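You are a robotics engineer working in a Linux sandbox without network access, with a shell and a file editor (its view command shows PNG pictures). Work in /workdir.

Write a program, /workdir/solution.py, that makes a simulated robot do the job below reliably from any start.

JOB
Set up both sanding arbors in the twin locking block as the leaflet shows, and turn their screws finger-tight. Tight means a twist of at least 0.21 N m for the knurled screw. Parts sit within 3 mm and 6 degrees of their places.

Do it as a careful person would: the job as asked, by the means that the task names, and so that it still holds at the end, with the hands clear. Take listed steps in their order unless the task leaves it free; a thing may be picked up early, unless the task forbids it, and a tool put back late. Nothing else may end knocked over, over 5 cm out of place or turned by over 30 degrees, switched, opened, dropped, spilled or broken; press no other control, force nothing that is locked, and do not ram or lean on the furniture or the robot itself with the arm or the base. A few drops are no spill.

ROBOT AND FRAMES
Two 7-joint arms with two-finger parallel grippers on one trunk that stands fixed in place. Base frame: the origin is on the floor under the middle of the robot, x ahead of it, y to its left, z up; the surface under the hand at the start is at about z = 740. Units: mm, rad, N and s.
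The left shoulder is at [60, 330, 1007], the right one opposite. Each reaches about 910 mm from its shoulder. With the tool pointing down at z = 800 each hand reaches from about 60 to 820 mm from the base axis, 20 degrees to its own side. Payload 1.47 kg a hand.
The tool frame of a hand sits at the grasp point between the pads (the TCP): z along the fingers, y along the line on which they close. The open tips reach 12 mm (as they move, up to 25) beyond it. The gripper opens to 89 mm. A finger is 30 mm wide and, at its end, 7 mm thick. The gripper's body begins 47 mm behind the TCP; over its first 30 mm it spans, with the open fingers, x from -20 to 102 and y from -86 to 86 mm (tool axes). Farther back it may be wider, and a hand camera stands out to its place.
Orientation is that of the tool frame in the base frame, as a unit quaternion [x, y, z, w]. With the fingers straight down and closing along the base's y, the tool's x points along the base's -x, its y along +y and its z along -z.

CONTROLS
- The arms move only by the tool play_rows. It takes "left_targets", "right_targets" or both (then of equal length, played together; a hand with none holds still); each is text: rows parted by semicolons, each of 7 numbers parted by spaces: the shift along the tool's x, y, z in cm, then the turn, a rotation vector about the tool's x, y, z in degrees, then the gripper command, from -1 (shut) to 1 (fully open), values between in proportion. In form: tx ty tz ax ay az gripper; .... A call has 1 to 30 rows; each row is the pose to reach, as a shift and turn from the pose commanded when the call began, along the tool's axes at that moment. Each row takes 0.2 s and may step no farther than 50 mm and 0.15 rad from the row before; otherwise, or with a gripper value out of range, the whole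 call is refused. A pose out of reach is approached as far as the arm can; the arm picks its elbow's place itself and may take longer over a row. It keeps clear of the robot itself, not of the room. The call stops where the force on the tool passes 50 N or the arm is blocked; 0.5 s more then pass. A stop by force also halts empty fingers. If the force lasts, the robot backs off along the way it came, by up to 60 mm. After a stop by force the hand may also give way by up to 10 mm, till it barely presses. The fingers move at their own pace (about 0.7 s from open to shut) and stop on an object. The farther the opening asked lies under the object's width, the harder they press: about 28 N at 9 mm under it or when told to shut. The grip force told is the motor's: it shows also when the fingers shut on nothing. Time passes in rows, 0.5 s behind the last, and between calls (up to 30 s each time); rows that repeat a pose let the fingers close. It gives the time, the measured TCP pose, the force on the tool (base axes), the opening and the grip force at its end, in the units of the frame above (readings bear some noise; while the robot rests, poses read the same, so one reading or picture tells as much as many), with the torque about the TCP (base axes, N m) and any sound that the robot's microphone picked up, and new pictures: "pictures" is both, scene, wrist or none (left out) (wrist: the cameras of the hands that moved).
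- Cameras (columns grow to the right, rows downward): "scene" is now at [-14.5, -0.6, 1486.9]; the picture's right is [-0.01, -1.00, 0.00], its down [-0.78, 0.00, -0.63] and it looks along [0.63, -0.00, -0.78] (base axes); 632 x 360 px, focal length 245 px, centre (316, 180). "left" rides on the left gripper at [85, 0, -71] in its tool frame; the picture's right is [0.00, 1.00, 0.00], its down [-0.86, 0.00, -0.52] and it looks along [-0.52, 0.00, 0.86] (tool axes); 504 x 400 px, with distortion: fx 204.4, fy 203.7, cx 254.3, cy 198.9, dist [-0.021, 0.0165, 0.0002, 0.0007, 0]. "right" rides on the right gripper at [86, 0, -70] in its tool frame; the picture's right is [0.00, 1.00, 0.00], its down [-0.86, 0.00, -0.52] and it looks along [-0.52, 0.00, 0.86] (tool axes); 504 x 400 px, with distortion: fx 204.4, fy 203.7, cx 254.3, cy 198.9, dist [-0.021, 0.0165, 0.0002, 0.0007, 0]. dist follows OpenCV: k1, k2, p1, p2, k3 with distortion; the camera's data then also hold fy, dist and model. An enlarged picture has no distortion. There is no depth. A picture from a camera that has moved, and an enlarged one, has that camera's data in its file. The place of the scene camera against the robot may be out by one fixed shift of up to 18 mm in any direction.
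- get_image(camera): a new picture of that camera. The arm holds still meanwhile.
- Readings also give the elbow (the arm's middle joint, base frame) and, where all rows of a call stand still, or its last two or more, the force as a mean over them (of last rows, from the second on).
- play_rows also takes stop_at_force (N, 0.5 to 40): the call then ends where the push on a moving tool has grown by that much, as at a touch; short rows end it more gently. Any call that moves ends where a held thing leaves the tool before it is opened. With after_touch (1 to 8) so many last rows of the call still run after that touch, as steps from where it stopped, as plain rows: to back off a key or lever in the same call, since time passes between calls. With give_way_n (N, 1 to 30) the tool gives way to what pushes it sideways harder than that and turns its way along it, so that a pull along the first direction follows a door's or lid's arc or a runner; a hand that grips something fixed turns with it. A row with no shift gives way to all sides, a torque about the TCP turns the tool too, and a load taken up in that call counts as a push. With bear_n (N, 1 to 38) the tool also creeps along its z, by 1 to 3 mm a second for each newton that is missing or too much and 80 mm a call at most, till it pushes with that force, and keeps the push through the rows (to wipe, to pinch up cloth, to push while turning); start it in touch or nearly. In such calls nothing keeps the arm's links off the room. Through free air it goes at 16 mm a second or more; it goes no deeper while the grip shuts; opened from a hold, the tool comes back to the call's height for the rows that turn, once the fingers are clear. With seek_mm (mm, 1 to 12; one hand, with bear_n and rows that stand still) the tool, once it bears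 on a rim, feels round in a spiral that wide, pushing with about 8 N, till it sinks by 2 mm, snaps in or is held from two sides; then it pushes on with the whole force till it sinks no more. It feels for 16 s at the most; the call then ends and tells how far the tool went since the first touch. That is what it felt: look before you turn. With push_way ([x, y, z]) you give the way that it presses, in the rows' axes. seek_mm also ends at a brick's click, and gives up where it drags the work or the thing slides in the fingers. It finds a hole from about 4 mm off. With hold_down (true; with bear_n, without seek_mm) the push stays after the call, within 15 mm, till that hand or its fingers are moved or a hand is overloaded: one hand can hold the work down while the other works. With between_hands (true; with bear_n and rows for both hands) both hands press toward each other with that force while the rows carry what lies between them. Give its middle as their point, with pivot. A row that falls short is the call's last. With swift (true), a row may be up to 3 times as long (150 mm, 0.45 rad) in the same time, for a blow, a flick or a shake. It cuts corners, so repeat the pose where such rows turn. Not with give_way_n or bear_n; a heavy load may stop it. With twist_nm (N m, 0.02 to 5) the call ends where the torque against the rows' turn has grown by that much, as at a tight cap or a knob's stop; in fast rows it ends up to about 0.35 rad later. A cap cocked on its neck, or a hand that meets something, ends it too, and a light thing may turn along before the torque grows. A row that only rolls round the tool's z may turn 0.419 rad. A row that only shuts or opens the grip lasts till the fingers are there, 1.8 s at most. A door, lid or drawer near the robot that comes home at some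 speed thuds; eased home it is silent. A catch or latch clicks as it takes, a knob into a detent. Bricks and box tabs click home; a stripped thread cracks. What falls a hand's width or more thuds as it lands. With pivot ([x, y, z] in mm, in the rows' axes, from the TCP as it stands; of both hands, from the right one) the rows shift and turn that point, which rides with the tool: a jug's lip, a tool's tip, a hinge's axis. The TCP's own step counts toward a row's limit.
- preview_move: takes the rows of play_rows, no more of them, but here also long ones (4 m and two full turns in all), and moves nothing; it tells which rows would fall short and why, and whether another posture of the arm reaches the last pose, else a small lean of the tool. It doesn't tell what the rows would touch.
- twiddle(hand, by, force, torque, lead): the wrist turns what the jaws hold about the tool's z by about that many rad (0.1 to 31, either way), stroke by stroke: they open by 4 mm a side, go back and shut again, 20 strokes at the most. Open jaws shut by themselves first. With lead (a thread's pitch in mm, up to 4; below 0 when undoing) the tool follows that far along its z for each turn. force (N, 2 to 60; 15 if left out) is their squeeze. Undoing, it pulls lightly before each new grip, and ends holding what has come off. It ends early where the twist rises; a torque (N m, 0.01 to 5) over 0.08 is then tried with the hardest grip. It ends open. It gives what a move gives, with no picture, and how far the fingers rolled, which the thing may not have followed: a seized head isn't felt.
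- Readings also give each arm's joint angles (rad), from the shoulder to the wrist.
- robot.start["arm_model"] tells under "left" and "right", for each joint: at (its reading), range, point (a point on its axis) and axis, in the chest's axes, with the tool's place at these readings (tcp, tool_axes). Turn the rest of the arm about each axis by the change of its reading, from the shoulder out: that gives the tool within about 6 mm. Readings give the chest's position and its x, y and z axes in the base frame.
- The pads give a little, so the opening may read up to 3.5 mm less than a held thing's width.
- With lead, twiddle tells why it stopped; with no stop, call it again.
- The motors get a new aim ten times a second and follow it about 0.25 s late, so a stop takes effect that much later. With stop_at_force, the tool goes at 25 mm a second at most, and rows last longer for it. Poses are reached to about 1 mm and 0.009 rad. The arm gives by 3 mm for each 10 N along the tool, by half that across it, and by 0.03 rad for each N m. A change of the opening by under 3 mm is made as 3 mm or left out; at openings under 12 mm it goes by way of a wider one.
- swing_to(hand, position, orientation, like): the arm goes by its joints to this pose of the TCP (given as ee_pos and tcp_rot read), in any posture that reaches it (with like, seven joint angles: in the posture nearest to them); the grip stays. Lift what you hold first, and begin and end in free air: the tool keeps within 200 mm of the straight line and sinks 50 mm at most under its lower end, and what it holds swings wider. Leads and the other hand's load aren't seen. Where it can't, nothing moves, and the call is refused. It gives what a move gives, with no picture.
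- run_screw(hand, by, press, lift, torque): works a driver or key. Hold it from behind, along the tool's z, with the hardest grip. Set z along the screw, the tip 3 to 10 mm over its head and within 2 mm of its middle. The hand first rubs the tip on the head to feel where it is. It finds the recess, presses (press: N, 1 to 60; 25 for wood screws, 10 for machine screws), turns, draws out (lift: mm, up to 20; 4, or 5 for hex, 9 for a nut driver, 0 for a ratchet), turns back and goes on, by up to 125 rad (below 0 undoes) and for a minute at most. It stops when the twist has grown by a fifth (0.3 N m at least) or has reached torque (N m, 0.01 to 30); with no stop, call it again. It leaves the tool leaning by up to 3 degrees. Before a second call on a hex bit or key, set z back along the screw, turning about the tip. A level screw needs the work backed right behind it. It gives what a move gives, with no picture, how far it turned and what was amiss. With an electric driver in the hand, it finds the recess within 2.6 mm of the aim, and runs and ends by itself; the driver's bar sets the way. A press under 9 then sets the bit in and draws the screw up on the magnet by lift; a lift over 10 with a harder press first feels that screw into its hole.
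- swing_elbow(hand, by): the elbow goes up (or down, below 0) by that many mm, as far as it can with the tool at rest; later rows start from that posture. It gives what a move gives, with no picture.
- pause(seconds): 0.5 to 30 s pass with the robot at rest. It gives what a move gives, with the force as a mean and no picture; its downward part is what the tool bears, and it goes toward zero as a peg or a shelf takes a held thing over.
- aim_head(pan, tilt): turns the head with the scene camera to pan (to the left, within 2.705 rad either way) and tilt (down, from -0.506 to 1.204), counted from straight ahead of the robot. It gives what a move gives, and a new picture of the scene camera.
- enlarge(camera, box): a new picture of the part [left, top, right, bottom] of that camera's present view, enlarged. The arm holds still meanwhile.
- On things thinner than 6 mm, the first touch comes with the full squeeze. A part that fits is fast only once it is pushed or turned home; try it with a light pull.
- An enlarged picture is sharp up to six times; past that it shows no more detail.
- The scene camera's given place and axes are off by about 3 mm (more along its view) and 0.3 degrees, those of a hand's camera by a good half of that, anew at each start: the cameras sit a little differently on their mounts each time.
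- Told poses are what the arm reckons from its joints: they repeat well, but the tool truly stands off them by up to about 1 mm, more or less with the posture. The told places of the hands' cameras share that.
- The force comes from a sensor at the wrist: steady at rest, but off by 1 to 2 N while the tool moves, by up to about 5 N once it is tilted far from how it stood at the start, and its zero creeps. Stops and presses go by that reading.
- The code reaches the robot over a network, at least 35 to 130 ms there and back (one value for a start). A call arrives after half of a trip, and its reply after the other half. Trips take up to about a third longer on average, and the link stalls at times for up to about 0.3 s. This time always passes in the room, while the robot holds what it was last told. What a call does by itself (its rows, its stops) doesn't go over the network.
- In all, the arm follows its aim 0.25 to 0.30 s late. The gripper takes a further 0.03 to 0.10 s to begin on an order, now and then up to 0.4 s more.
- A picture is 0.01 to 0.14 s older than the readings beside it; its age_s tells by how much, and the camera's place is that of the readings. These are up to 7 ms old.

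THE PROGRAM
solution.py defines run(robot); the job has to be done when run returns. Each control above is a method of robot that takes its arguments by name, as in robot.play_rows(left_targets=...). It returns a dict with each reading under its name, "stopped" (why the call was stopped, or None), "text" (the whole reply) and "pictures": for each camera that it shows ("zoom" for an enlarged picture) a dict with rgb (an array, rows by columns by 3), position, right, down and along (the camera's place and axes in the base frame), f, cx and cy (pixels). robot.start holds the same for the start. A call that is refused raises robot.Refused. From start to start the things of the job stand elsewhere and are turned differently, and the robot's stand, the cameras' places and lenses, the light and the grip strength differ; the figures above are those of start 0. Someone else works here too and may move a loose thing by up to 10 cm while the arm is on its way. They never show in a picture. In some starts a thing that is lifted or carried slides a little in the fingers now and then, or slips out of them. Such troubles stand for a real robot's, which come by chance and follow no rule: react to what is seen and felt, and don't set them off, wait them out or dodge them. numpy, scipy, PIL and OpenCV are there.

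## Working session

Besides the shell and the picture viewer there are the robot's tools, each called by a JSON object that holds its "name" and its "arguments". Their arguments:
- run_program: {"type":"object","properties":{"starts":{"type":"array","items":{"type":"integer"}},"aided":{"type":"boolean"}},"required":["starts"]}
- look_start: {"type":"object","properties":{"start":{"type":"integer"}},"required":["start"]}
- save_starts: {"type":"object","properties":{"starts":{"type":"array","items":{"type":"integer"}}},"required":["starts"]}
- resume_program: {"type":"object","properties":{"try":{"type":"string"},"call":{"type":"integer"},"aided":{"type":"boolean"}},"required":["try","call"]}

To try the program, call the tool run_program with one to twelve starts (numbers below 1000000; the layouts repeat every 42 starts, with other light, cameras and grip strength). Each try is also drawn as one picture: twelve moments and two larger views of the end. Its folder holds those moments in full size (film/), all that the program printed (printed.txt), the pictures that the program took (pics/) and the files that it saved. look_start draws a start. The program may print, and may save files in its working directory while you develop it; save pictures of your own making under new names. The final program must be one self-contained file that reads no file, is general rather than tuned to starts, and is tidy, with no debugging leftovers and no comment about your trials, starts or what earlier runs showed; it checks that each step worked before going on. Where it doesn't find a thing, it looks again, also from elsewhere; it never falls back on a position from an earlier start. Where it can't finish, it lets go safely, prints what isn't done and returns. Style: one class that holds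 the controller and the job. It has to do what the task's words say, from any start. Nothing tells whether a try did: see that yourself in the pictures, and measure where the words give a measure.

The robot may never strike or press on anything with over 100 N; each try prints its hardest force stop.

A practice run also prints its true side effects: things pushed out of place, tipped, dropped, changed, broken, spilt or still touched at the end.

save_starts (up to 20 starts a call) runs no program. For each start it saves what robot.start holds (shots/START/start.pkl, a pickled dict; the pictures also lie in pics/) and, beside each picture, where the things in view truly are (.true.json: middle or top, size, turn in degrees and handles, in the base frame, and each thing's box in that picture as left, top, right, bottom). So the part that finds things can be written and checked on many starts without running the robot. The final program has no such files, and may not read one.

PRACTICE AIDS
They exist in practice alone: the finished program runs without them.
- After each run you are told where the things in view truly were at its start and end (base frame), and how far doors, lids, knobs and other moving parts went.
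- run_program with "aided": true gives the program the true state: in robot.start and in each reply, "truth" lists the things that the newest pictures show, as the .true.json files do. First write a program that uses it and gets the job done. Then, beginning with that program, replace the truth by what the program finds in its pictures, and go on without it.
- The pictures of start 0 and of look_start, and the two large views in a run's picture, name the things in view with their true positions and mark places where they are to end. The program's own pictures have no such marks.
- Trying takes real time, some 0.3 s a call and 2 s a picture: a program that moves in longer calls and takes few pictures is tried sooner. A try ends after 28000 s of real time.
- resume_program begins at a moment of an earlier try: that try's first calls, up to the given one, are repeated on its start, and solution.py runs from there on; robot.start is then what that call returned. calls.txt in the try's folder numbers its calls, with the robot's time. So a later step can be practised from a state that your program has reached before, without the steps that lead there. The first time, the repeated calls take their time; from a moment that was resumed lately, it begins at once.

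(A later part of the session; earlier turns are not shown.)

```bash
cd /workdir && sed -n 1,420p dev/main.py
```

```text
"""Sets up the two sanding arbors in the twin locking block as the leaflet shows.

Lengths are in mm and angles in degrees unless a name says otherwise.
"""
import cv2
import numpy as np
from scipy.ndimage import gaussian_filter1d, maximum_filter, uniform_filter1d
from scipy.optimize import least_squares
from scipy.spatial.transform import Rotation

TABLE = 740.0
UP = np.array([0.0, 0.0, 1.0])
DOWN = np.diag([-1.0, 1.0, -1.0])
SIDE = {"left": 1.0, "right": -1.0}

# Loose parts. rims: (radius, depth under the top) of the edges that show from above.
# band: the radii between which the top has its colour.
DRUM_RIMS = ((11.15, 0), (16.75, 0))
PARTS = {
    "red drum": dict(width=56, height=20, rims=DRUM_RIMS, band=(19, 25), colour="red"),
    "blue drum": dict(width=56, height=20, rims=DRUM_RIMS, band=(19, 25), colour="blue"),
    "green drum": dict(width=56, height=18, rims=DRUM_RIMS, band=(19, 25), colour="green"),
    "bearing": dict(width=50, height=12, rims=((11.2, 0), (21.35, 0), (24.15, 0)), band=(16, 19.5), colour="orange"),
    "silver ring": dict(width=36, height=9, rims=((11.15, 0), (17.25, 0)), band=(12.7, 16), colour="steel"),
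    "black ring": dict(width=36, height=15, rims=((11.15, 0), (17.85, 0), (17.85, 14.5)), band=(12.7, 16),
                       colour="black"),
    "washer": dict(width=34, height=10, rims=((4.45, 0), (16.2, 0)), band=(7, 14), colour="yellow"),
    "screw": dict(width=28, height=17, rims=((3.1, 0), (13.75, 0), (13.75, 17)), band=(6, 11), colour="black"),
}
# Colours as (hue, its tolerance, least saturation) in the plane of log(red/green) and log(blue/green).
HUES = {"red": (-14, 24, 0.35), "blue": (125, 35, 0.25), "green": (-135, 35, 0.25),
        "orange": (-55, 22, 0.42), "yellow": (-80, 24, 0.55)}
# The leaflet's steps 3 to 5, in their order.
RECIPE = (("A", "black ring"), ("A", "bearing"), ("B", "silver ring"), ("B", "blue drum"),
          ("A", "silver ring"), ("A", "red drum"), ("B", "silver ring"), ("B", "green drum"),
          ("A", "washer"), ("B", "washer"))

SOCKET_RIMS = ((16.3, 0), (20.75, 0))
SOCKET_Z = TABLE + 88
SOCKET_PITCH = 132.0
SPINDLE_RIMS = ((4.97, 0), (9.55, 0))
COLLAR_RIMS = ((18.3, 59.5),)
SPINDLE_LENGTH = 59.5
ARBOR_STAND_TOP = TABLE + 181     # top of an arbor that stands in its stand
ARBOR_SEATED_TOP = TABLE + 189    # and of one that is locked in the block
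SCREW_STAND_TOP = TABLE + 43      # top of a screw that stands in its stand
SCREW_LENGTH = 37.0
THREAD_PITCH = 1.25
TIGHT_NM = 0.3
SOFT_SQUEEZE = 5.0
TRAVEL_Z = TABLE + 270

# The arm: shoulder to wrist when stretched, and the wrist's place behind and beside the TCP.
ARM_SPAN, WRIST_BEHIND, WRIST_BESIDE = 651.0, 247.0, 76.0


class Setback(Exception):
    """A step did not work and may be tried again."""


class Missing(Setback):
    """A thing is not where it was."""


class GiveUp(Exception):
    """The job cannot be carried on."""


class ArborJob:
    """Controls both arms, reads their cameras and carries out the leaflet's steps."""

    def __init__(self, robot):
        self.robot = robot
        self.state = robot.start
        self.aim = {hand: self.pose(hand) for hand in SIDE}
        self.opening = {hand: 89.0 for hand in SIDE}
        self.held = {hand: None for hand in SIDE}
        self.roll_zero = {hand: self.state[hand + "_joint angles"][6] for hand in SIDE}
        self.shoulder = {hand: np.add(self.state["chest position"], self.state["arm_model"][hand]["point"][0])
                         for hand in SIDE}
        self.mount = {hand: self.read_mount(hand) for hand in SIDE}
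        self.camera_error = {}
        self.table_colour = {}
        self.sockets = {}
        self.spindles = {hand: {} for hand in SIDE}
        self.stacks = {"A": [], "B": []}
        self.things = []
        self.stands = {}
        self.to_do = []
        self.failed_grasps = []

    # ------------------------------------------------------------------ moving

    def pose(self, hand):
        return (np.array(self.state[hand + "_ee_pos"], float),
                Rotation.from_quat(self.state[hand + "_tcp_rot"]).as_matrix())

    def place_of(self, hand):
        return self.pose(hand)[0]

    @staticmethod
    def turn(axis, degrees):
        return Rotation.from_euler(axis, degrees, degrees=True).as_matrix()

    def attitude(self, yaw, lean=0.0):
        """The tool pointing down, turned by yaw, and tipped about its closing line so that the camera rises."""
        return self.turn("z", yaw) @ DOWN @ self.turn("y", lean)

    def wrist_yaw(self, hand, place, roll=20.0):
        """The yaw at this place with the last joint rolled so far from its stop."""
        return float(np.degrees(np.arctan2(*(place - self.shoulder[hand])[1::-1]))) + SIDE[hand] * roll

    def spare_reach(self, hand, place, rot):
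        """How far the arm is from being stretched in this pose."""
        out = place - self.shoulder[hand]
        beside = out - (out @ rot[:, 2]) * rot[:, 2]
        wrist = out - WRIST_BEHIND * rot[:, 2] - WRIST_BESIDE * beside / np.linalg.norm(beside)
        return ARM_SPAN - float(np.linalg.norm(wrist))

    def ceiling(self, hand, place, rot, z):
        """The highest pose over this place, up to z, that the arm reaches."""
        while z > place[2] and self.spare_reach(hand, np.array([*place[:2], z]), rot) < 8:
            z -= 3
        return np.array([*place[:2], max(z, place[2])])

    def drawn_in(self, hand, place):
        """The place, or the nearest one toward the shoulder that the upright hand reaches."""
        place = np.array(place, float)
        while self.spare_reach(hand, place, DOWN) < 12:
            place[:2] += 0.01 * (self.shoulder[hand] - place)[:2]
        return place

    def stance(self, hand, place):
        """The yaw and the least lean with which the hand reaches this place."""
        if self.spare_reach(hand, place, DOWN) > 12:
            return self.wrist_yaw(hand, place), 0.0
        yaw = self.wrist_yaw(hand, place, 180)
        leans = [lean for lean in (10.0, 15.0, 20.0, 25.0) if self.spare_reach(hand, place, self.attitude(yaw, lean)) > 20]
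        return yaw, min(leans, default=30.0)

    def yaw_of(self, hand):
        """The hand's turn about the vertical, with the full turns counted by the last joint."""
        closing = self.aim[hand][1][:, 1]
        yaw = np.degrees(np.arctan2(-closing[0], closing[1]))
        by_joint = SIDE[hand] * np.degrees(self.state[hand + "_joint angles"][6] - self.roll_zero[hand])
        return yaw + 360 * np.round((by_joint - yaw) / 360)

    @staticmethod
    def tip_length(opening):
        """How far the finger tips reach beyond the TCP at this opening."""
        return float(np.interp(opening, (22, 36, 48, 57, 66, 89), (25.3, 24.5, 23.1, 21.7, 19.8, 12.7)))

    def play(self, hand, poses, **options):
        """Plays poses given in the base frame; returns why the call stopped, or None."""
        start, start_rot = self.aim[hand]
        grip = np.clip(self.opening[hand] / 44.5 - 1, -1, 1)
        rows = []
        for place, rot in poses:
            shift = start_rot.T @ (place - start) / 10
            twist = Rotation.from_matrix(start_rot.T @ rot).as_rotvec(degrees=True)
            rows.append(" ".join(f"{value:.4f}" for value in (*shift, *twist, grip)))
        self.state = self.robot.play_rows(**{hand + "_targets": "; ".join(rows)}, **options)
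        (place, rot), (wanted, wanted_rot) = self.pose(hand), poses[-1]
        miss = Rotation.from_matrix(wanted_rot.T @ rot).as_rotvec()
        if self.state["stopped"] or np.linalg.norm(place - wanted) > 2.5 or np.linalg.norm(miss) > 0.03:
            self.aim[hand] = place, rot
        else:
            self.aim[hand] = (wanted + 0.35 * (place - wanted),
                              wanted_rot @ Rotation.from_rotvec(0.35 * miss).as_matrix())
        self.dbg_state(hand, options)  #DBG
        if self.held[hand] and not self.holds(hand):
            self.held[hand] = None
            raise Missing("it slipped out of the fingers")
        return self.state["stopped"]

    def line_of_poses(self, hand, place, yaw, lean, step):
        start, start_rot = self.aim[hand]
        swing = 0.0 if yaw is None else yaw - self.yaw_of(hand)
        end_rot = start_rot if yaw is None else self.attitude(yaw, lean)
        rest = Rotation.from_matrix(start_rot.T @ self.turn("z", -swing) @ end_rot).as_rotvec()
        angle = abs(np.radians(swing)) + np.linalg.norm(rest)
        count = int(np.ceil(max(np.linalg.norm(place - start) / step, angle / 0.135, 1e-3)))
        paces = np.array([0.35, 0.7] + [1.0] * (count - 1) + [0.7, 0.35]) if count > 2 else np.ones(count)
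        return [(start + share * (place - start),
                 self.turn("z", share * swing) @ start_rot @ Rotation.from_rotvec(share * rest).as_matrix())
                for share in np.cumsum(paces) / paces.sum()]

    def glide(self, hand, place, yaw=None, lean=0.0, step=40.0, **options):
        """Goes in a straight line; without a yaw the hand keeps its attitude."""
        for _ in range(5):
            poses = self.line_of_poses(hand, np.asarray(place, float), yaw, lean, step)
            stopped = self.play(hand, poses if len(poses) <= 30 else poses[:24], **options)
            if stopped or len(poses) <= 30:
                break
        return stopped

    def move(self, hand, place, yaw=None, lean=0.0, step=40.0):
        """A move through free air, which has to arrive."""
        for _ in range(3):
            stopped = self.glide(hand, place, yaw, lean, step)
            if stopped and "force" in stopped:
                break
            turned = yaw is None or abs(self.yaw_of(hand) - yaw) < 3
            if turned and np.linalg.norm(self.place_of(hand) - place) < 3:
                return
        raise Setback(f"the {hand} hand did not get where it was sent")

    def stay(self, hand, rows=1, **options):
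        return self.play(hand, [self.aim[hand]] * rows, **options)

    def lower(self, hand, z, force, step=5.0):
        """Goes straight down to z or to a touch; returns how far above z it ended."""
        self.glide(hand, [*self.aim[hand][0][:2], z], step=step, stop_at_force=force)
        return self.place_of(hand)[2] - z

    def press(self, hand, force, **options):
        """Bears straight down, however the hand leans."""
        self.stay(hand, 3, bear_n=force, push_way=(self.aim[hand][1].T @ -UP).round(4).tolist(), **options)

    def rise(self, hand, z, step=30.0):
        goal = self.ceiling(hand, *self.aim[hand], z)
        if self.place_of(hand)[2] < goal[2] - 2:
            self.move(hand, goal, step=step)

    def travel(self, hand, place, yaw=None, lean=0.0, over=TRAVEL_Z):
        """Goes up, across and down; the other hand leaves the bench first."""
        other = "left" if hand == "right" else "right"
        yaw = self.wrist_yaw(hand, place) if yaw is None else yaw
        if SIDE[hand] * (place[1] - self.place_of(other)[1]) < 360 or SIDE[hand] * place[1] < 150:
            self.park(other)
        if np.linalg.norm(self.place_of(hand)[:2] - place[:2]) > 45 or abs(self.yaw_of(hand) - yaw) > 10:
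            self.rise(hand, over)
            above = self.ceiling(hand, place, self.attitude(yaw, lean), over)
            if above[2] > place[2] + 2:
                self.move(hand, above, yaw, lean)
        self.move(hand, place, yaw, lean)

    def park(self, hand):
        rest = np.array([360.0, 400.0 * SIDE[hand], TRAVEL_Z + 70])
        if np.linalg.norm(self.place_of(hand) - rest) > 20:
            self.rise(hand, TRAVEL_Z)
            self.move(hand, rest, self.wrist_yaw(hand, rest))

    def is_tangled(self, hand, limit):
        """Whether the first joint has strayed from the way that the arm points, toward its stop."""
        pointing = -SIDE[hand] * np.radians(self.wrist_yaw(hand, self.place_of(hand), 0))
        return abs(self.state[hand + "_joint angles"][0] - pointing) > limit

    def untangle(self, hand):
        """Away from the bench, swings the arm into its plain posture."""
        self.park(hand)
        place, rot = self.pose(hand)
        angles = self.state[hand + "_joint angles"]
        plain = [-SIDE[hand] * np.radians(self.wrist_yaw(hand, place, 0)), -0.4, 0.0, 2.2, 0.0, 1.4, angles[6]]
        self.state = self.robot.swing_to(hand=hand, position=place.tolist(), like=[float(angle) for angle in plain],
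                                         orientation=Rotation.from_matrix(rot).as_quat().tolist())
        self.aim[hand] = self.pose(hand)
        self.log("UNTANGLE", hand, angles, self.state[hand + "_joint angles"])  #DBG

    def set_fingers(self, hand, opening):
        self.held[hand] = None
        self.opening[hand] = opening
        self.stay(hand, 2)

    def grasp(self, hand, width, yaw, lean, soft=False):
        """Shuts the fingers and checks that a thing of this width is between them; a soft one is held lightly."""
        opening = self.opening[hand]
        self.set_fingers(hand, width - SOFT_SQUEEZE if soft else 0.0)
        self.log("grasp", width, self.state[hand + "_grip_width"], self.state[hand + "_gripper_force"])  #DBG
        self.held[hand] = dict(width=width, place=self.place_of(hand), yaw=yaw, lean=lean, opening=opening)
        if not self.holds(hand) or self.state[hand + "_grip_width"] > width + 2:
            self.set_fingers(hand, opening)
            raise Missing("the fingers did not close on it")

    def holds(self, hand):
        return (self.state[hand + "_grip_width"] > 0.85 * self.held[hand]["width"] - 1
                and self.state[hand + "_gripper_force"] > 0.8)

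    def put_back(self, hand):
        """Sets what the hand holds down where it was taken from."""
        origin = self.held[hand]
        try:
            self.rise(hand, TRAVEL_Z, step=10)
            above = self.ceiling(hand, origin["place"], self.attitude(origin["yaw"], origin["lean"]), TRAVEL_Z)
            self.travel(hand, above, origin["yaw"], origin["lean"])
            if self.lower(hand, origin["place"][2] - 3, 9) > 8:
                self.press(hand, 6, seek_mm=5)
        except Setback:
            self.lower(hand, TABLE + 27, 9)
        self.set_fingers(hand, origin["opening"])

    # ----------------------------------------------------------------- cameras

    def read_mount(self, hand):
        """The hand camera's place and axes in the tool frame."""
        picture = self.robot.start["pictures"][hand]
        place, rot = self.pose(hand)
        axes = np.array([picture["right"], picture["down"], picture["along"]], float)
        return dict(place=rot.T @ (np.array(picture["position"]) - place), axes=axes @ rot,
                    f=picture["f"], cx=picture["cx"], cy=picture["cy"], size=picture["rgb"].shape[1::-1])

    def picture(self, hand, point, span):
        """An enlarged picture from a hand's camera that shows about span mm round the point."""
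        mount, (place, rot) = self.mount[hand], self.pose(hand)
        ray = mount["axes"] @ (rot.T @ (np.asarray(point) - place) - mount["place"])
        middle = np.array([mount["cx"], mount["cy"]]) + mount["f"] * ray[:2] / ray[2]
        size = np.array(mount["size"], float)
        half = size / 2 * np.clip(span * mount["f"] / ray[2] / size[1], 1 / 6, 0.9)
        middle = np.clip(middle, half, size - half)
        box = [int(round(value)) for value in (*(middle - half), *(middle + half))]
        taken = self.robot.enlarge(camera=hand, box=box)["pictures"]["zoom"]
        self.dbg_pic(hand, taken)  #DBG
        return self.make_view(hand, taken)

    def make_view(self, hand, taken):
        mount = self.mount[hand]
        axes = np.array([taken["right"], taken["down"], taken["along"]], float)
        rot = axes.T @ mount["axes"]
        error = self.camera_error.get(hand, np.zeros(6))
        rgb = np.asarray(taken["rgb"], np.float32)
        return dict(hand=hand, rgb=rgb, tone=cv2.GaussianBlur(np.log(rgb + 25), (0, 0), 0.7), rot=rot,
                    tcp=np.array(taken["position"]) - rot @ mount["place"],
                    eye=np.array(taken["position"]) + rot @ error[:3],
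                    axes=axes @ Rotation.from_rotvec(rot @ error[3:]).as_matrix().T,
                    f=taken["f"], centre=np.array([taken["cx"], taken["cy"]]) - 0.5)

    @staticmethod
    def project(view, points):
        rays = (np.asarray(points) - view["eye"]) @ view["axes"].T
        return (view["centre"] + view["f"] * rays[..., :2] / np.maximum(rays[..., 2:], 1.0)).astype(np.float32)

    def sample(self, view, points, layer="tone"):
        """Picture values at a two-dimensional array of points, and which of these are in view."""
        pixels = self.project(view, points)
        inside = ((pixels >= 2) & (pixels <= np.array(view["rgb"].shape[1::-1]) - 3)).all(-1)
        return cv2.remap(view[layer], pixels, None, cv2.INTER_LINEAR, borderMode=cv2.BORDER_REPLICATE), inside

    @staticmethod
    def pixel_size(view, point):
        return float((np.asarray(point) - view["eye"]) @ view["axes"][2] / view["f"])

    @staticmethod
    def rings_of_points(centre, radii, count=36, rot=np.eye(3)):
        angles = np.arange(count) * 2 * np.pi / count
        spokes = np.stack([np.cos(angles), np.sin(angles), np.zeros(count)], 1) @ rot.T
        return np.asarray(centre) + spokes[:, None] * np.asarray(radii, float)[:, None]

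    def edge_field(self, view, centre, half, cell):
        """Edge directions (as doubled angles, scaled to at most 1) in a level plane."""
        steps = [np.arange(-count, count + 1) * cell for count in np.ceil(np.asarray(half) / cell).astype(int)]
        grid = np.stack([*np.meshgrid(*steps, indexing="ij"), np.zeros((len(steps[0]), len(steps[1])))], -1)
        flat, inside = self.sample(view, grid + centre)
        flat = cv2.GaussianBlur(flat, (0, 0), 0.8)
        gx, gy = cv2.Sobel(flat, cv2.CV_32F, 0, 1), cv2.Sobel(flat, cv2.CV_32F, 1, 0)
        xx, yy, xy = (gx * gx).sum(-1), (gy * gy).sum(-1), (gx * gy).sum(-1)
        floor = 4 * np.median((xx + yy)[inside]) + 0.002 if inside.any() else 1.0
        scale = inside / (xx + yy + floor)
        return ((xx - yy) * scale).astype(np.float32), (2 * xy * scale).astype(np.float32), grid[..., :2]

    def match_rims(self, view, centre, reach, rims, least):
        """Places within reach of centre where level circles fit the edges: (score, place), best first."""
        centre = np.asarray(centre, float)
        cell = max(self.pixel_size(view, centre), 0.3) if np.max(reach) < 60 else 0.8
        border = max(radius for radius, _ in rims) + 2 * cell
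        total = 0.0
        for depth in {depth for _, depth in rims}:
            along, across, grid = self.edge_field(view, centre - depth * UP, np.full(2, border) + reach, cell)
            span = np.arange(-int(border / cell), int(border / cell) + 1) * cell
            x, y = np.meshgrid(span, span, indexing="ij")
            bands = [np.exp(-((np.hypot(x, y) - radius) / cell) ** 2) for radius, d in rims if d == depth]
            weight, angle = sum(band / band.sum() for band in bands) / len(rims), 2 * np.arctan2(y, x)
            total = total + (cv2.filter2D(along, -1, (weight * np.cos(angle)).astype(np.float32))
                             + cv2.filter2D(across, -1, (weight * np.sin(angle)).astype(np.float32)))
        peaks = (total == maximum_filter(total, 2 * int(4 / cell) + 1)) & (total > least)
        peaks &= (np.abs(grid) <= reach).all(-1)
        found = [(float(score), centre + [*offset, 0.0]) for score, offset in zip(total[peaks], grid[peaks])]
        return sorted(found, key=lambda match: -match[0])

    def rim_points(self, view, centre, rot, rims, reach):
        """The strongest edge near each rim, sector by sector: rows of (x, y, z, radius, depth, weight)."""
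        pixel = self.pixel_size(view, centre)
        step = pixel / 4
        margin, count = 14, int(reach / step) + 1
        offsets = np.arange(-count - margin, count + margin + 1) * step
        rows = []
        for radius, depth in rims:
            middle = centre - depth * rot[:, 2]
            values, inside = self.sample(view, self.rings_of_points(middle, radius + offsets, 240, rot))
            values = uniform_filter1d(values, 5, axis=0, mode="wrap")[::5]
            slope = np.linalg.norm(gaussian_filter1d(values, 4.0, axis=1, order=1), axis=2) * 4
            slope = slope[:, margin:-margin]
            spokes = self.rings_of_points(np.zeros(3), [1.0], 240, rot)[::5, 0]
            for spoke, profile, seen in zip(spokes, slope, inside[::5].all(1)):
                peak = int(np.argmax(profile))
                if seen and 0 < peak < 2 * count:
                    before, top, after = profile[peak - 1:peak + 2]
                    shift = peak - count + 0.5 * (before - after) / min(before - 2 * top + after, -1e-9)
                    rows.append([*(middle + (radius + shift * step) * spoke), radius, depth, min(top / 0.05, 1.0)])
        return np.array(rows).reshape(-1, 6)

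    def fit_rims(self, view, centre, rims, z_doubt=0.0, tilt_doubt=0.0, rot=np.eye(3)):
        """Refines a round thing's pose from its rims; returns its top's middle, axis and the share that fits."""
        centre = np.asarray(centre, float)
        pixel = self.pixel_size(view, centre)
        doubts = np.maximum([z_doubt, np.radians(tilt_doubt)], 1e-4)

        def pose_of(values):
            return centre + values[:3], Rotation.from_rotvec(values[3] * view["rot"][:, 1]).as_matrix() @ rot

        def gaps(values, points):
            top, frame = pose_of(values)
            middles = top - points[:, 4:5] * frame[:, 2]
            rays = points[:, :3] - view["eye"]
            lengths = (middles - view["eye"]) @ frame[:, 2] / (rays @ frame[:, 2])
            return np.linalg.norm(view["eye"] + rays * lengths[:, None] - middles, axis=1) - points[:, 3]

        def residuals(values, points, scale):
            scaled = gaps(values, points) / scale
            return np.r_[points[:, 5] * np.sign(scaled) * np.sqrt(np.log1p(scaled ** 2)), values[2:] / doubts]
```

```bash
cd /workdir && sed -n 420,760p dev/main.py
```

```text
        values = np.zeros(4)
        for reach, scale in ((0.6 + 2 * pixel, 2 * pixel), (0.3 + 1.5 * pixel, pixel), (0.2 + 1.5 * pixel, pixel / 2)):
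            points = self.rim_points(view, *pose_of(values), rims, reach)
            if len(points) < 12:
                return centre, rot[:, 2], 0.0
            values = least_squares(residuals, values, args=(points, scale), x_scale=[1, 1, 1, 0.05]).x
        share = points[np.abs(gaps(values, points)) < 0.1 + pixel / 2, 5].sum() / (48 * len(rims))
        top, frame = pose_of(values)
        return top, frame[:, 2], float(share)

    def locate(self, view, centre, reach, rims, z_doubt=0.0, tilt_doubt=0.0, least=0.3):
        """The best fit of these rims near centre as (middle of the top, axis, share), or None."""
        centre = np.asarray(centre, float)
        sight = (centre - view["eye"]) / (centre - view["eye"])[2]
        levels = np.arange(-int(z_doubt), int(z_doubt) + 1) * 2.0
        matches = [match for level in levels
                   for match in self.match_rims(view, centre + level * sight, reach, rims, 0.12)[:2]]
        matches.sort(key=lambda match: -match[0])
        fits = [self.fit_rims(view, place, rims, z_doubt, tilt_doubt) for _, place in matches[:3]]
        best = max(fits, key=lambda fit: fit[2], default=None)
        self.log("locate", centre, "->", best, [round(m[0], 2) for m in matches[:3]])  #DBG
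        return best if best and best[2] >= least else None

    def tints(self, view, points):
        """Mean colours along each row of points as logarithms: brightness against the table's,
        red over green and blue over green against steel's. NaN where a row is out of view."""
        colours, inside = self.sample(view, points, "rgb")
        logs = np.log((colours.mean(1) + 5) / (self.table_colour[view["hand"]] + 5))
        tints = np.stack([logs.mean(1), logs[:, 0] - logs[:, 1] + 0.19, logs[:, 2] - logs[:, 1] - 0.2], 1)
        return np.where(inside.all(1)[:, None], tints, np.nan)

    def band_tints(self, view, centre, band):
        return self.tints(view, self.rings_of_points(centre, np.linspace(*band, 5), 24))

    @staticmethod
    def has_colour(tints, colour):
        light, red, blue = np.moveaxis(tints, -1, 0)
        if colour == "black":
            return (light < -0.35) & (red < 0.22) & (blue > -0.22)
        if colour == "steel":
            return (light > -0.25) & (np.hypot(red, blue) < 0.15)
        hue, tolerance, least = HUES[colour]
        off_hue = (np.degrees(np.arctan2(blue, red)) - hue + 180) % 360 - 180
        return (np.abs(off_hue) < tolerance) & (np.hypot(red, blue) > least) & (light > -0.9)

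    def colour_share(self, view, centre, band, colour):
        """The share of a circular band that has this colour."""
        return float(np.mean(self.has_colour(self.band_tints(view, centre, band), colour)))

    def looks_like(self, view, top, kind):
        return self.colour_share(view, top, PARTS[kind]["band"], PARTS[kind]["colour"])

    # ----------------------------------------------------------- finding things

    def in_block_frame(self, points):
        """Points as (away from the robot, from socket B toward A, z), from the middle of the block."""
        across = (self.sockets["A"] - self.sockets["B"])[:2]
        across = across / np.linalg.norm(across)
        flat = np.asarray(points)[..., :2] - (self.sockets["A"] + self.sockets["B"])[:2] / 2
        return np.stack([flat @ [across[1], -across[0]], flat @ across, np.asarray(points)[..., 2]], -1)

    def block_yaw(self):
        across = self.sockets["A"] - self.sockets["B"]
        return float(np.degrees(np.arctan2(-across[0], across[1])))

    def is_hidden(self, view, point, margin=0.0):
        """Whether the block, what stands on it or the leaflet lies between the camera and the point."""
        sight = point + np.linspace(0.02, 0.9, 90)[:, None] * (view["eye"] - point)
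        return bool(self.fixture_distance(sight).min() < margin)

    def find_sockets(self, view, centre, reach):
        matches = self.match_rims(view, [*centre[:2], SOCKET_Z], reach, SOCKET_RIMS, 0.25)
        places = [place for _, place in matches if self.colour_share(view, place + 8 * UP, (29, 36), "yellow") > 0.8
                  and self.colour_share(view, place, (2, 12), "yellow") < 0.5]
        for left in places:
            for right in places:
                if left[1] - right[1] > 90 and abs(np.linalg.norm(left - right) - SOCKET_PITCH) < 6:
                    return {name: self.fit_rims(view, place, SOCKET_RIMS)[0]
                            for name, place in (("A", left), ("B", right))}
        return None

    def find_arbors(self, view, centre, reach):
        found = []
        for score, place in self.match_rims(view, [*centre[:2], ARBOR_STAND_TOP], reach, SPINDLE_RIMS, 0.4)[:12]:
            face, hole = self.band_tints(view, place, (6.3, 8.2)), self.band_tints(view, place, (0.5, 3))
            collar = self.band_tints(view, place - SPINDLE_LENGTH * UP, (13, 17))
            if np.mean(self.has_colour(face, "steel")) > 0.7 and np.mean(face[:, 0] - hole[:, 0]) > 0.3:
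                if np.mean(np.hypot(*collar.T[1:]) < 0.15) > 0.65 and self.match_rims(view, place, 2.5, COLLAR_RIMS, 0.25):
                    found.append(dict(kind="arbor", top=place, score=score))
        return found

    def find_parts(self, view, centre, reach):
        found = []
        for kind, part in PARTS.items():
            z = SCREW_STAND_TOP if kind == "screw" else TABLE + part["height"]
            radius = part["width"] / 2
            for score, place in self.match_rims(view, [*centre[:2], z], reach, part["rims"], 0.33)[:40]:
                if self.looks_like(view, place, kind) < 0.8 or self.is_hidden(view, place, -2):
                    continue
                if (np.abs(self.in_block_frame(place)[:2]) < (52, 139)).all():
                    continue
                if self.colour_share(view, place, (radius + 3, radius + 5), part["colour"]) > 0.65:
                    continue
                if kind == "screw" and self.colour_share(view, place, (1, 5), "black") < 0.6:
                    continue
                found.append(dict(kind=kind, top=place, score=score))
        kept = []
        for thing in sorted(found, key=lambda t: (PARTS[t["kind"]]["width"] < 45, -t["score"])):
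            if not any(self.covers(view, other, thing["top"]) for other in kept):
                kept.append(thing)
        return kept

    @staticmethod
    def covers(view, thing, point):
        """Whether the line of sight to the point runs through the thing."""
        arbor = thing["kind"] == "arbor"
        width, height = (44, 100) if arbor else (PARTS[thing["kind"]][key] for key in ("width", "height"))
        sight = (point - view["eye"]) / (point - view["eye"])[2]
        passing = point + (thing["top"][2] - np.linspace(0, height, 6) - point[2])[:, None] * sight
        return bool(np.linalg.norm(passing[:, :2] - thing["top"][:2], axis=1).min() < width / 2)

    def take_stock(self, view, centre, reach):
        """Replaces what is known about this patch of the table by what the picture shows."""
        arbors = self.find_arbors(view, centre, reach) if len(self.to_do_of("arbor")) else []
        arbors = [arbor for arbor in arbors if self.fixture_distance(arbor["top"][None])[0] > 15]
        parts = [part for part in self.find_parts(view, centre, reach)
                 if not any(self.covers(view, arbor, part["top"]) for arbor in arbors)]
        found = arbors + parts

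        def is_outdated(thing):
            if any(np.linalg.norm(thing["top"] - new["top"]) < 22 for new in found):
                return True
            return ((np.abs(thing["top"] - centre)[:2] < np.asarray(reach) - 5).all()
                    and self.sample(view, self.rings_of_points(thing["top"], [30.0], 8))[1].all()
                    and not self.is_hidden(view, thing["top"], 15))

        self.things = [thing for thing in self.things if not is_outdated(thing)] + found
        for kind, pitch in (("arbor", 90), ("screw", 60)):
            tops = [thing["top"] for thing in self.things if thing["kind"] == kind]
            if len(tops) == 2 and abs(np.linalg.norm(tops[0] - tops[1]) - pitch) < 8:
                self.stands[kind] = tops
        self.log("stock", [(t["kind"], t["top"][:2].round().tolist(), round(t["score"], 2)) for t in found])  #DBG

    def to_do_of(self, kind):
        return [step for step in self.to_do if step[1] == kind]

    def overview(self, hand, x, y):
        """A picture from high above (x, y), and the patch of table that it shows."""
        self.rise(hand, TRAVEL_Z)
        self.opening[hand] = 89.0
        place = self.drawn_in(hand, [x - 25, y, TABLE + 360])
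        self.travel(hand, place)
        view = self.picture(hand, [*place[:2], TABLE], 500)
        if hand not in self.table_colour:
            patch = self.rings_of_points([x - 40, y, TABLE], np.linspace(10, 110, 40), 120)
            colours, inside = self.sample(view, patch, "rgb")
            logs = np.log(colours[inside] + 5)
            brown = (np.abs(logs[:, 0] - logs[:, 1] - 0.26) < 0.16) & (np.abs(logs[:, 2] - logs[:, 1] + 0.24) < 0.16)
            self.table_colour[hand] = np.median(colours[inside][brown if brown.mean() > 0.15 else slice(None)], 0)
        return view, np.array([x + 20, y, TABLE]), np.array([250.0, 300.0])

    def survey(self, x=545.0, y=200.0):
        views = [self.overview(hand, x, SIDE[hand] * y) for hand in SIDE]
        for view, centre, reach in views:
            self.sockets = self.sockets or self.find_sockets(view, centre, reach) or {}
        if self.sockets:
            for view, centre, reach in views:
                self.take_stock(view, centre, reach)

    def known(self, kind):
        return [thing for thing in self.things if thing["kind"] == kind]

    def search(self, found):
        """Looks over the table from one place after another until found() holds."""
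        for x, y in ((545, 200), (480, 60), (620, 300), (620, 100), (470, 330)):
            if found():
                return True
            self.survey(x, y)
        return bool(found())

    # -------------------------------------------------------------- keeping clear

    @staticmethod
    def box_distance(points, middle, half, top):
        """Signed distance from points to an upright box that stands on the table."""
        beyond = np.concatenate([np.abs(points[:, :2] - middle) - half, points[:, 2:] - top], 1)
        return np.linalg.norm(np.maximum(beyond, 0), axis=1) + np.minimum(beyond.max(1), 0)

    @staticmethod
    def post_distance(points, middle, radius, top):
        beyond = np.stack([np.linalg.norm(points[:, :2] - middle[:2], axis=1) - radius, points[:, 2] - top], 1)
        return np.linalg.norm(np.maximum(beyond, 0), axis=1) + np.minimum(beyond.max(1), 0)

    def fixture_distance(self, points):
        """Distance to the block, the arbors in it, and the leaflet with its shelf behind it."""
        local = self.in_block_frame(points)
        slope = (local[:, 2] - (TABLE + 80) - (local[:, 0] - 92) * 1.373) / 1.7
        distances = [self.box_distance(local, [0, 0], [45, 132], TABLE + 10),
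                     self.box_distance(local, [190, 0], [102, 218], TABLE + 80),
                     np.maximum(self.box_distance(local, [189, 0], [97, 210], TABLE + 345), slope)]
        for name, across in (("A", SOCKET_PITCH / 2), ("B", -SOCKET_PITCH / 2)):
            distances.append(self.box_distance(local, [0, across], [40, 40], TABLE + 98))
            if (name, "arbor") not in self.to_do:
                distances.append(self.post_distance(local, [0, across], 28, ARBOR_SEATED_TOP + 24))
        return np.min(distances, 0)

    def clearance(self, points, ignoring):
        distances = [self.fixture_distance(points)]
        for thing in self.things:
            if thing is not ignoring:
                radius = 20 if thing["kind"] == "arbor" else PARTS[thing["kind"]]["width"] / 2
                distances.append(self.post_distance(points, thing["top"], radius, thing["top"][2]))
        for kind, half, top in (("arbor", [85, 40], TABLE + 80), ("screw", [55, 20], TABLE + 26)):
            if kind in self.stands and (ignoring is None or ignoring["kind"] != kind):
                first, second = self.stands[kind]
                frame = self.turn("z", np.degrees(np.arctan2(*(second - first)[1::-1])))
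                distances.append(self.box_distance((points - (first + second) / 2 * [1, 1, 0]) @ frame, [0, 0], half, top))
        return float(np.min(distances))

    def hand_points(self, opening):
        """Points on the undersides of the fingers, linkage, body and camera, in the tool frame."""
        inner, knuckle = opening / 2, 60 + 0.3 * opening
        slabs = ((-15, 15, inner, inner + 7, self.tip_length(opening)), (-15, 15, inner, inner + 15, 6),
                 (-12, 12, inner, inner + 22, -8), (-12, 12, inner, inner + 36, -28), (-7, 7, 40, knuckle, -42),
                 (-24, 24, 0, 54, -46), (-38, 38, 0, 54, -85), (-60, -35, 0, 24, -85), (68, 112, 0, 17, -50),
                 (37, 70, 0, 7, -85), (-48, 48, 0, 62, -135))
        points = [(x, sign * y, z) for x0, x1, y0, y1, z in slabs for sign in (1, -1)
                  for x in np.linspace(x0, x1, int((x1 - x0) / 8) + 2)
                  for y in np.linspace(y0, y1, int((y1 - y0) / 8) + 2)]
        return np.array(points)

    def grip_place(self, kind, top, rot):
        """The TCP for taking a part with the finger tips just short of its underside."""
        part = PARTS[kind]
        short = 3.0 if part["height"] > 15 else 1.3
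        tip = self.tip_length(part["width"])
        lowest = -tip * rot[2, 2] + 15 * abs(rot[2, 0])
        return np.array([*(top - (tip - 8) * rot[:, 2])[:2], top[2] - part["height"] + lowest + short])

    def plan_grasp(self, hand, thing, lean):
        """The yaw and opening that leave most room round the hand: (merit, yaw, opening)."""
        plans = []
        for spare in (14, 9):
            opening = PARTS[thing["kind"]]["width"] + spare
            points = self.hand_points(opening)
            for roll in np.arange(10, 200, 5):
                yaw = self.wrist_yaw(hand, thing["top"], roll)
                rot = self.attitude(yaw, lean)
                place = self.grip_place(thing["kind"], thing["top"], rot)
                merit = min(self.clearance(points @ rot.T + place, thing), 12) - abs(roll - 20) / 40 - (14 - spare) / 2.5
                merit += min(self.spare_reach(hand, place + 160 * UP, rot) - 8, 0)
                merit -= 15 * sum(hand == other and abs(yaw - old) < 25 and np.linalg.norm(top - thing["top"]) < 10
                                  for other, old, top in self.failed_grasps)
                plans.append((merit, yaw, opening))
        return max(plans)

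    # ------------------------------------------------------------------- arbors

    def flats_yaw(self, view, top):
        """The direction in which the flats of an arbor's flanges face, and how clearly they show."""
        toward = np.degrees(np.arctan2(*(view["eye"] - top)[1::-1]))
        yaws, along = toward + np.arange(-75, 75.1, 1.0), np.linspace(-9.5, 9.5, 20)
        normals = np.stack([np.cos(np.radians(yaws)), np.sin(np.radians(yaws)), 0 * yaws], 1)
        tangents = np.cross(UP, normals)
        pixel = self.pixel_size(view, top - 90 * UP)
        offsets = 21.0 + np.arange(-2.5, 2.5, pixel / 2)
        scores = np.zeros(len(yaws))
        for depth in (86.0, 89.0, 98.0, 101.0):
            points = (top - depth * UP + normals[:, None, None] * offsets[:, None]
                      + tangents[:, None, None] * along[:, None, None])
            values = self.sample(view, points.reshape(-1, len(offsets), 3))[0].reshape(len(yaws), len(along), -1, 3)
            slope = gaussian_filter1d(values, 2.0, axis=2, order=1)
            ends = [np.linalg.norm(piece.mean(1), axis=2) for piece in np.split(slope, 4, axis=1)]
            scores += (np.minimum(np.linalg.norm(slope.mean(1), axis=2), 1.5 * np.min(ends, 0)) ** 2).sum(1)
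        scores = gaussian_filter1d(scores, 1.5)
        best = int(np.argmax(scores))
        rival = scores[np.abs(yaws - yaws[best]) > 15].max()
        return (yaws[best] + 90) % 180 - 90, float(scores[best] / rival)

    def look_at_arbor(self, hand, top, reach):
        """Measures an arbor's top and the turn of its flats from close by."""
        self.opening[hand] = 60.0
        sights = []
        for roll in (15, 50):
            yaw = self.wrist_yaw(hand, top, roll)
            place = self.drawn_in(hand, top + self.turn("z", yaw) @ [-25.0, 0.0, 50.0])
            self.travel(hand, place, yaw, over=place[2])
            view = self.picture(hand, top - 42 * UP, 115)
            fit = self.locate(view, top, reach, SPINDLE_RIMS, z_doubt=4.0, least=0.5)
            if fit is None:
                raise Missing("the arbor is not where it was")
            sights.append((*self.flats_yaw(view, fit[0]), fit[0]))
            self.log("flats", sights[-1])  #DBG
            if sights[-1][1] > 3:
                break
        flats, _, top = max(sights, key=lambda sight: sight[1])
        return top, flats

    def plan_carry(self, hand, top, goal, twist):
        """The yaw for gripping an arbor, and the lean, with which the hand reaches the goal once turned by twist."""
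        plans = []
        for lean in (0.0, 12.0, 18.0, 24.0, 30.0):
            for roll in np.arange(15, 290, 5):
                yaw = self.wrist_yaw(hand, top, roll)
                if 15 <= SIDE[hand] * (yaw + twist - self.wrist_yaw(hand, goal, 0)) <= 290:
                    spare = min(self.spare_reach(hand, np.array([*top[:2], goal[2]]), self.attitude(yaw, lean)),
                                self.spare_reach(hand, goal, self.attitude(yaw + twist, lean)))
                    plans.append((min(spare, 25) - lean / 3 - roll / 100, yaw, lean))
        return max(plans)[1:]

    def seat_arbor(self, name):
        if not self.search(lambda: self.known("arbor")):
            raise GiveUp("no arbor is to be seen")
        socket = self.sockets[name]
        arbor = min(self.known("arbor"), key=lambda thing: np.linalg.norm(thing["top"] - socket))
        hand = "left" if self.in_block_frame(arbor["top"])[1] > -SOCKET_PITCH else "right"
        if hand not in self.camera_error:
            self.calibrate(hand, arbor["top"])
            self.measure_sockets(hand)
            socket = self.sockets[name]
        self.rise(hand, TRAVEL_Z)
        top, flats = self.look_at_arbor(hand, arbor["top"], 12)
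        twist = (self.block_yaw() - flats + 90) % 180 - 90
        yaw, lean = self.plan_carry(hand, top, np.array([*socket[:2], TRAVEL_Z]), twist)
        self.log("carry", yaw, lean, twist)  #DBG
        self.opening[hand] = 50.0
        self.travel(hand, top + 45 * UP, yaw, lean, over=top[2] + 45)
        if self.lower(hand, top[2] - 26, 8) > 3:
            raise Missing("the fingers met something on the way down")
        self.grasp(hand, 22, yaw, lean)
        self.things = [thing for thing in self.things if thing is not arbor]
        self.rise(hand, TRAVEL_Z, step=15)
        self.travel(hand, np.array([*socket[:2], TRAVEL_Z]), yaw + twist, lean)
        self.insert_arbor(hand, socket, yaw + twist, lean)
        self.set_fingers(hand, 50.0)
        self.rise(hand, ARBOR_SEATED_TOP + 50)
        top = np.array([*socket[:2], ARBOR_SEATED_TOP])
        self.stay(hand)
        fit = self.locate(self.picture(hand, top, 48), top, 6, SPINDLE_RIMS, z_doubt=4.0, least=0.5)
        self.log("arbor seated", fit and fit[0] - top)  #DBG
```

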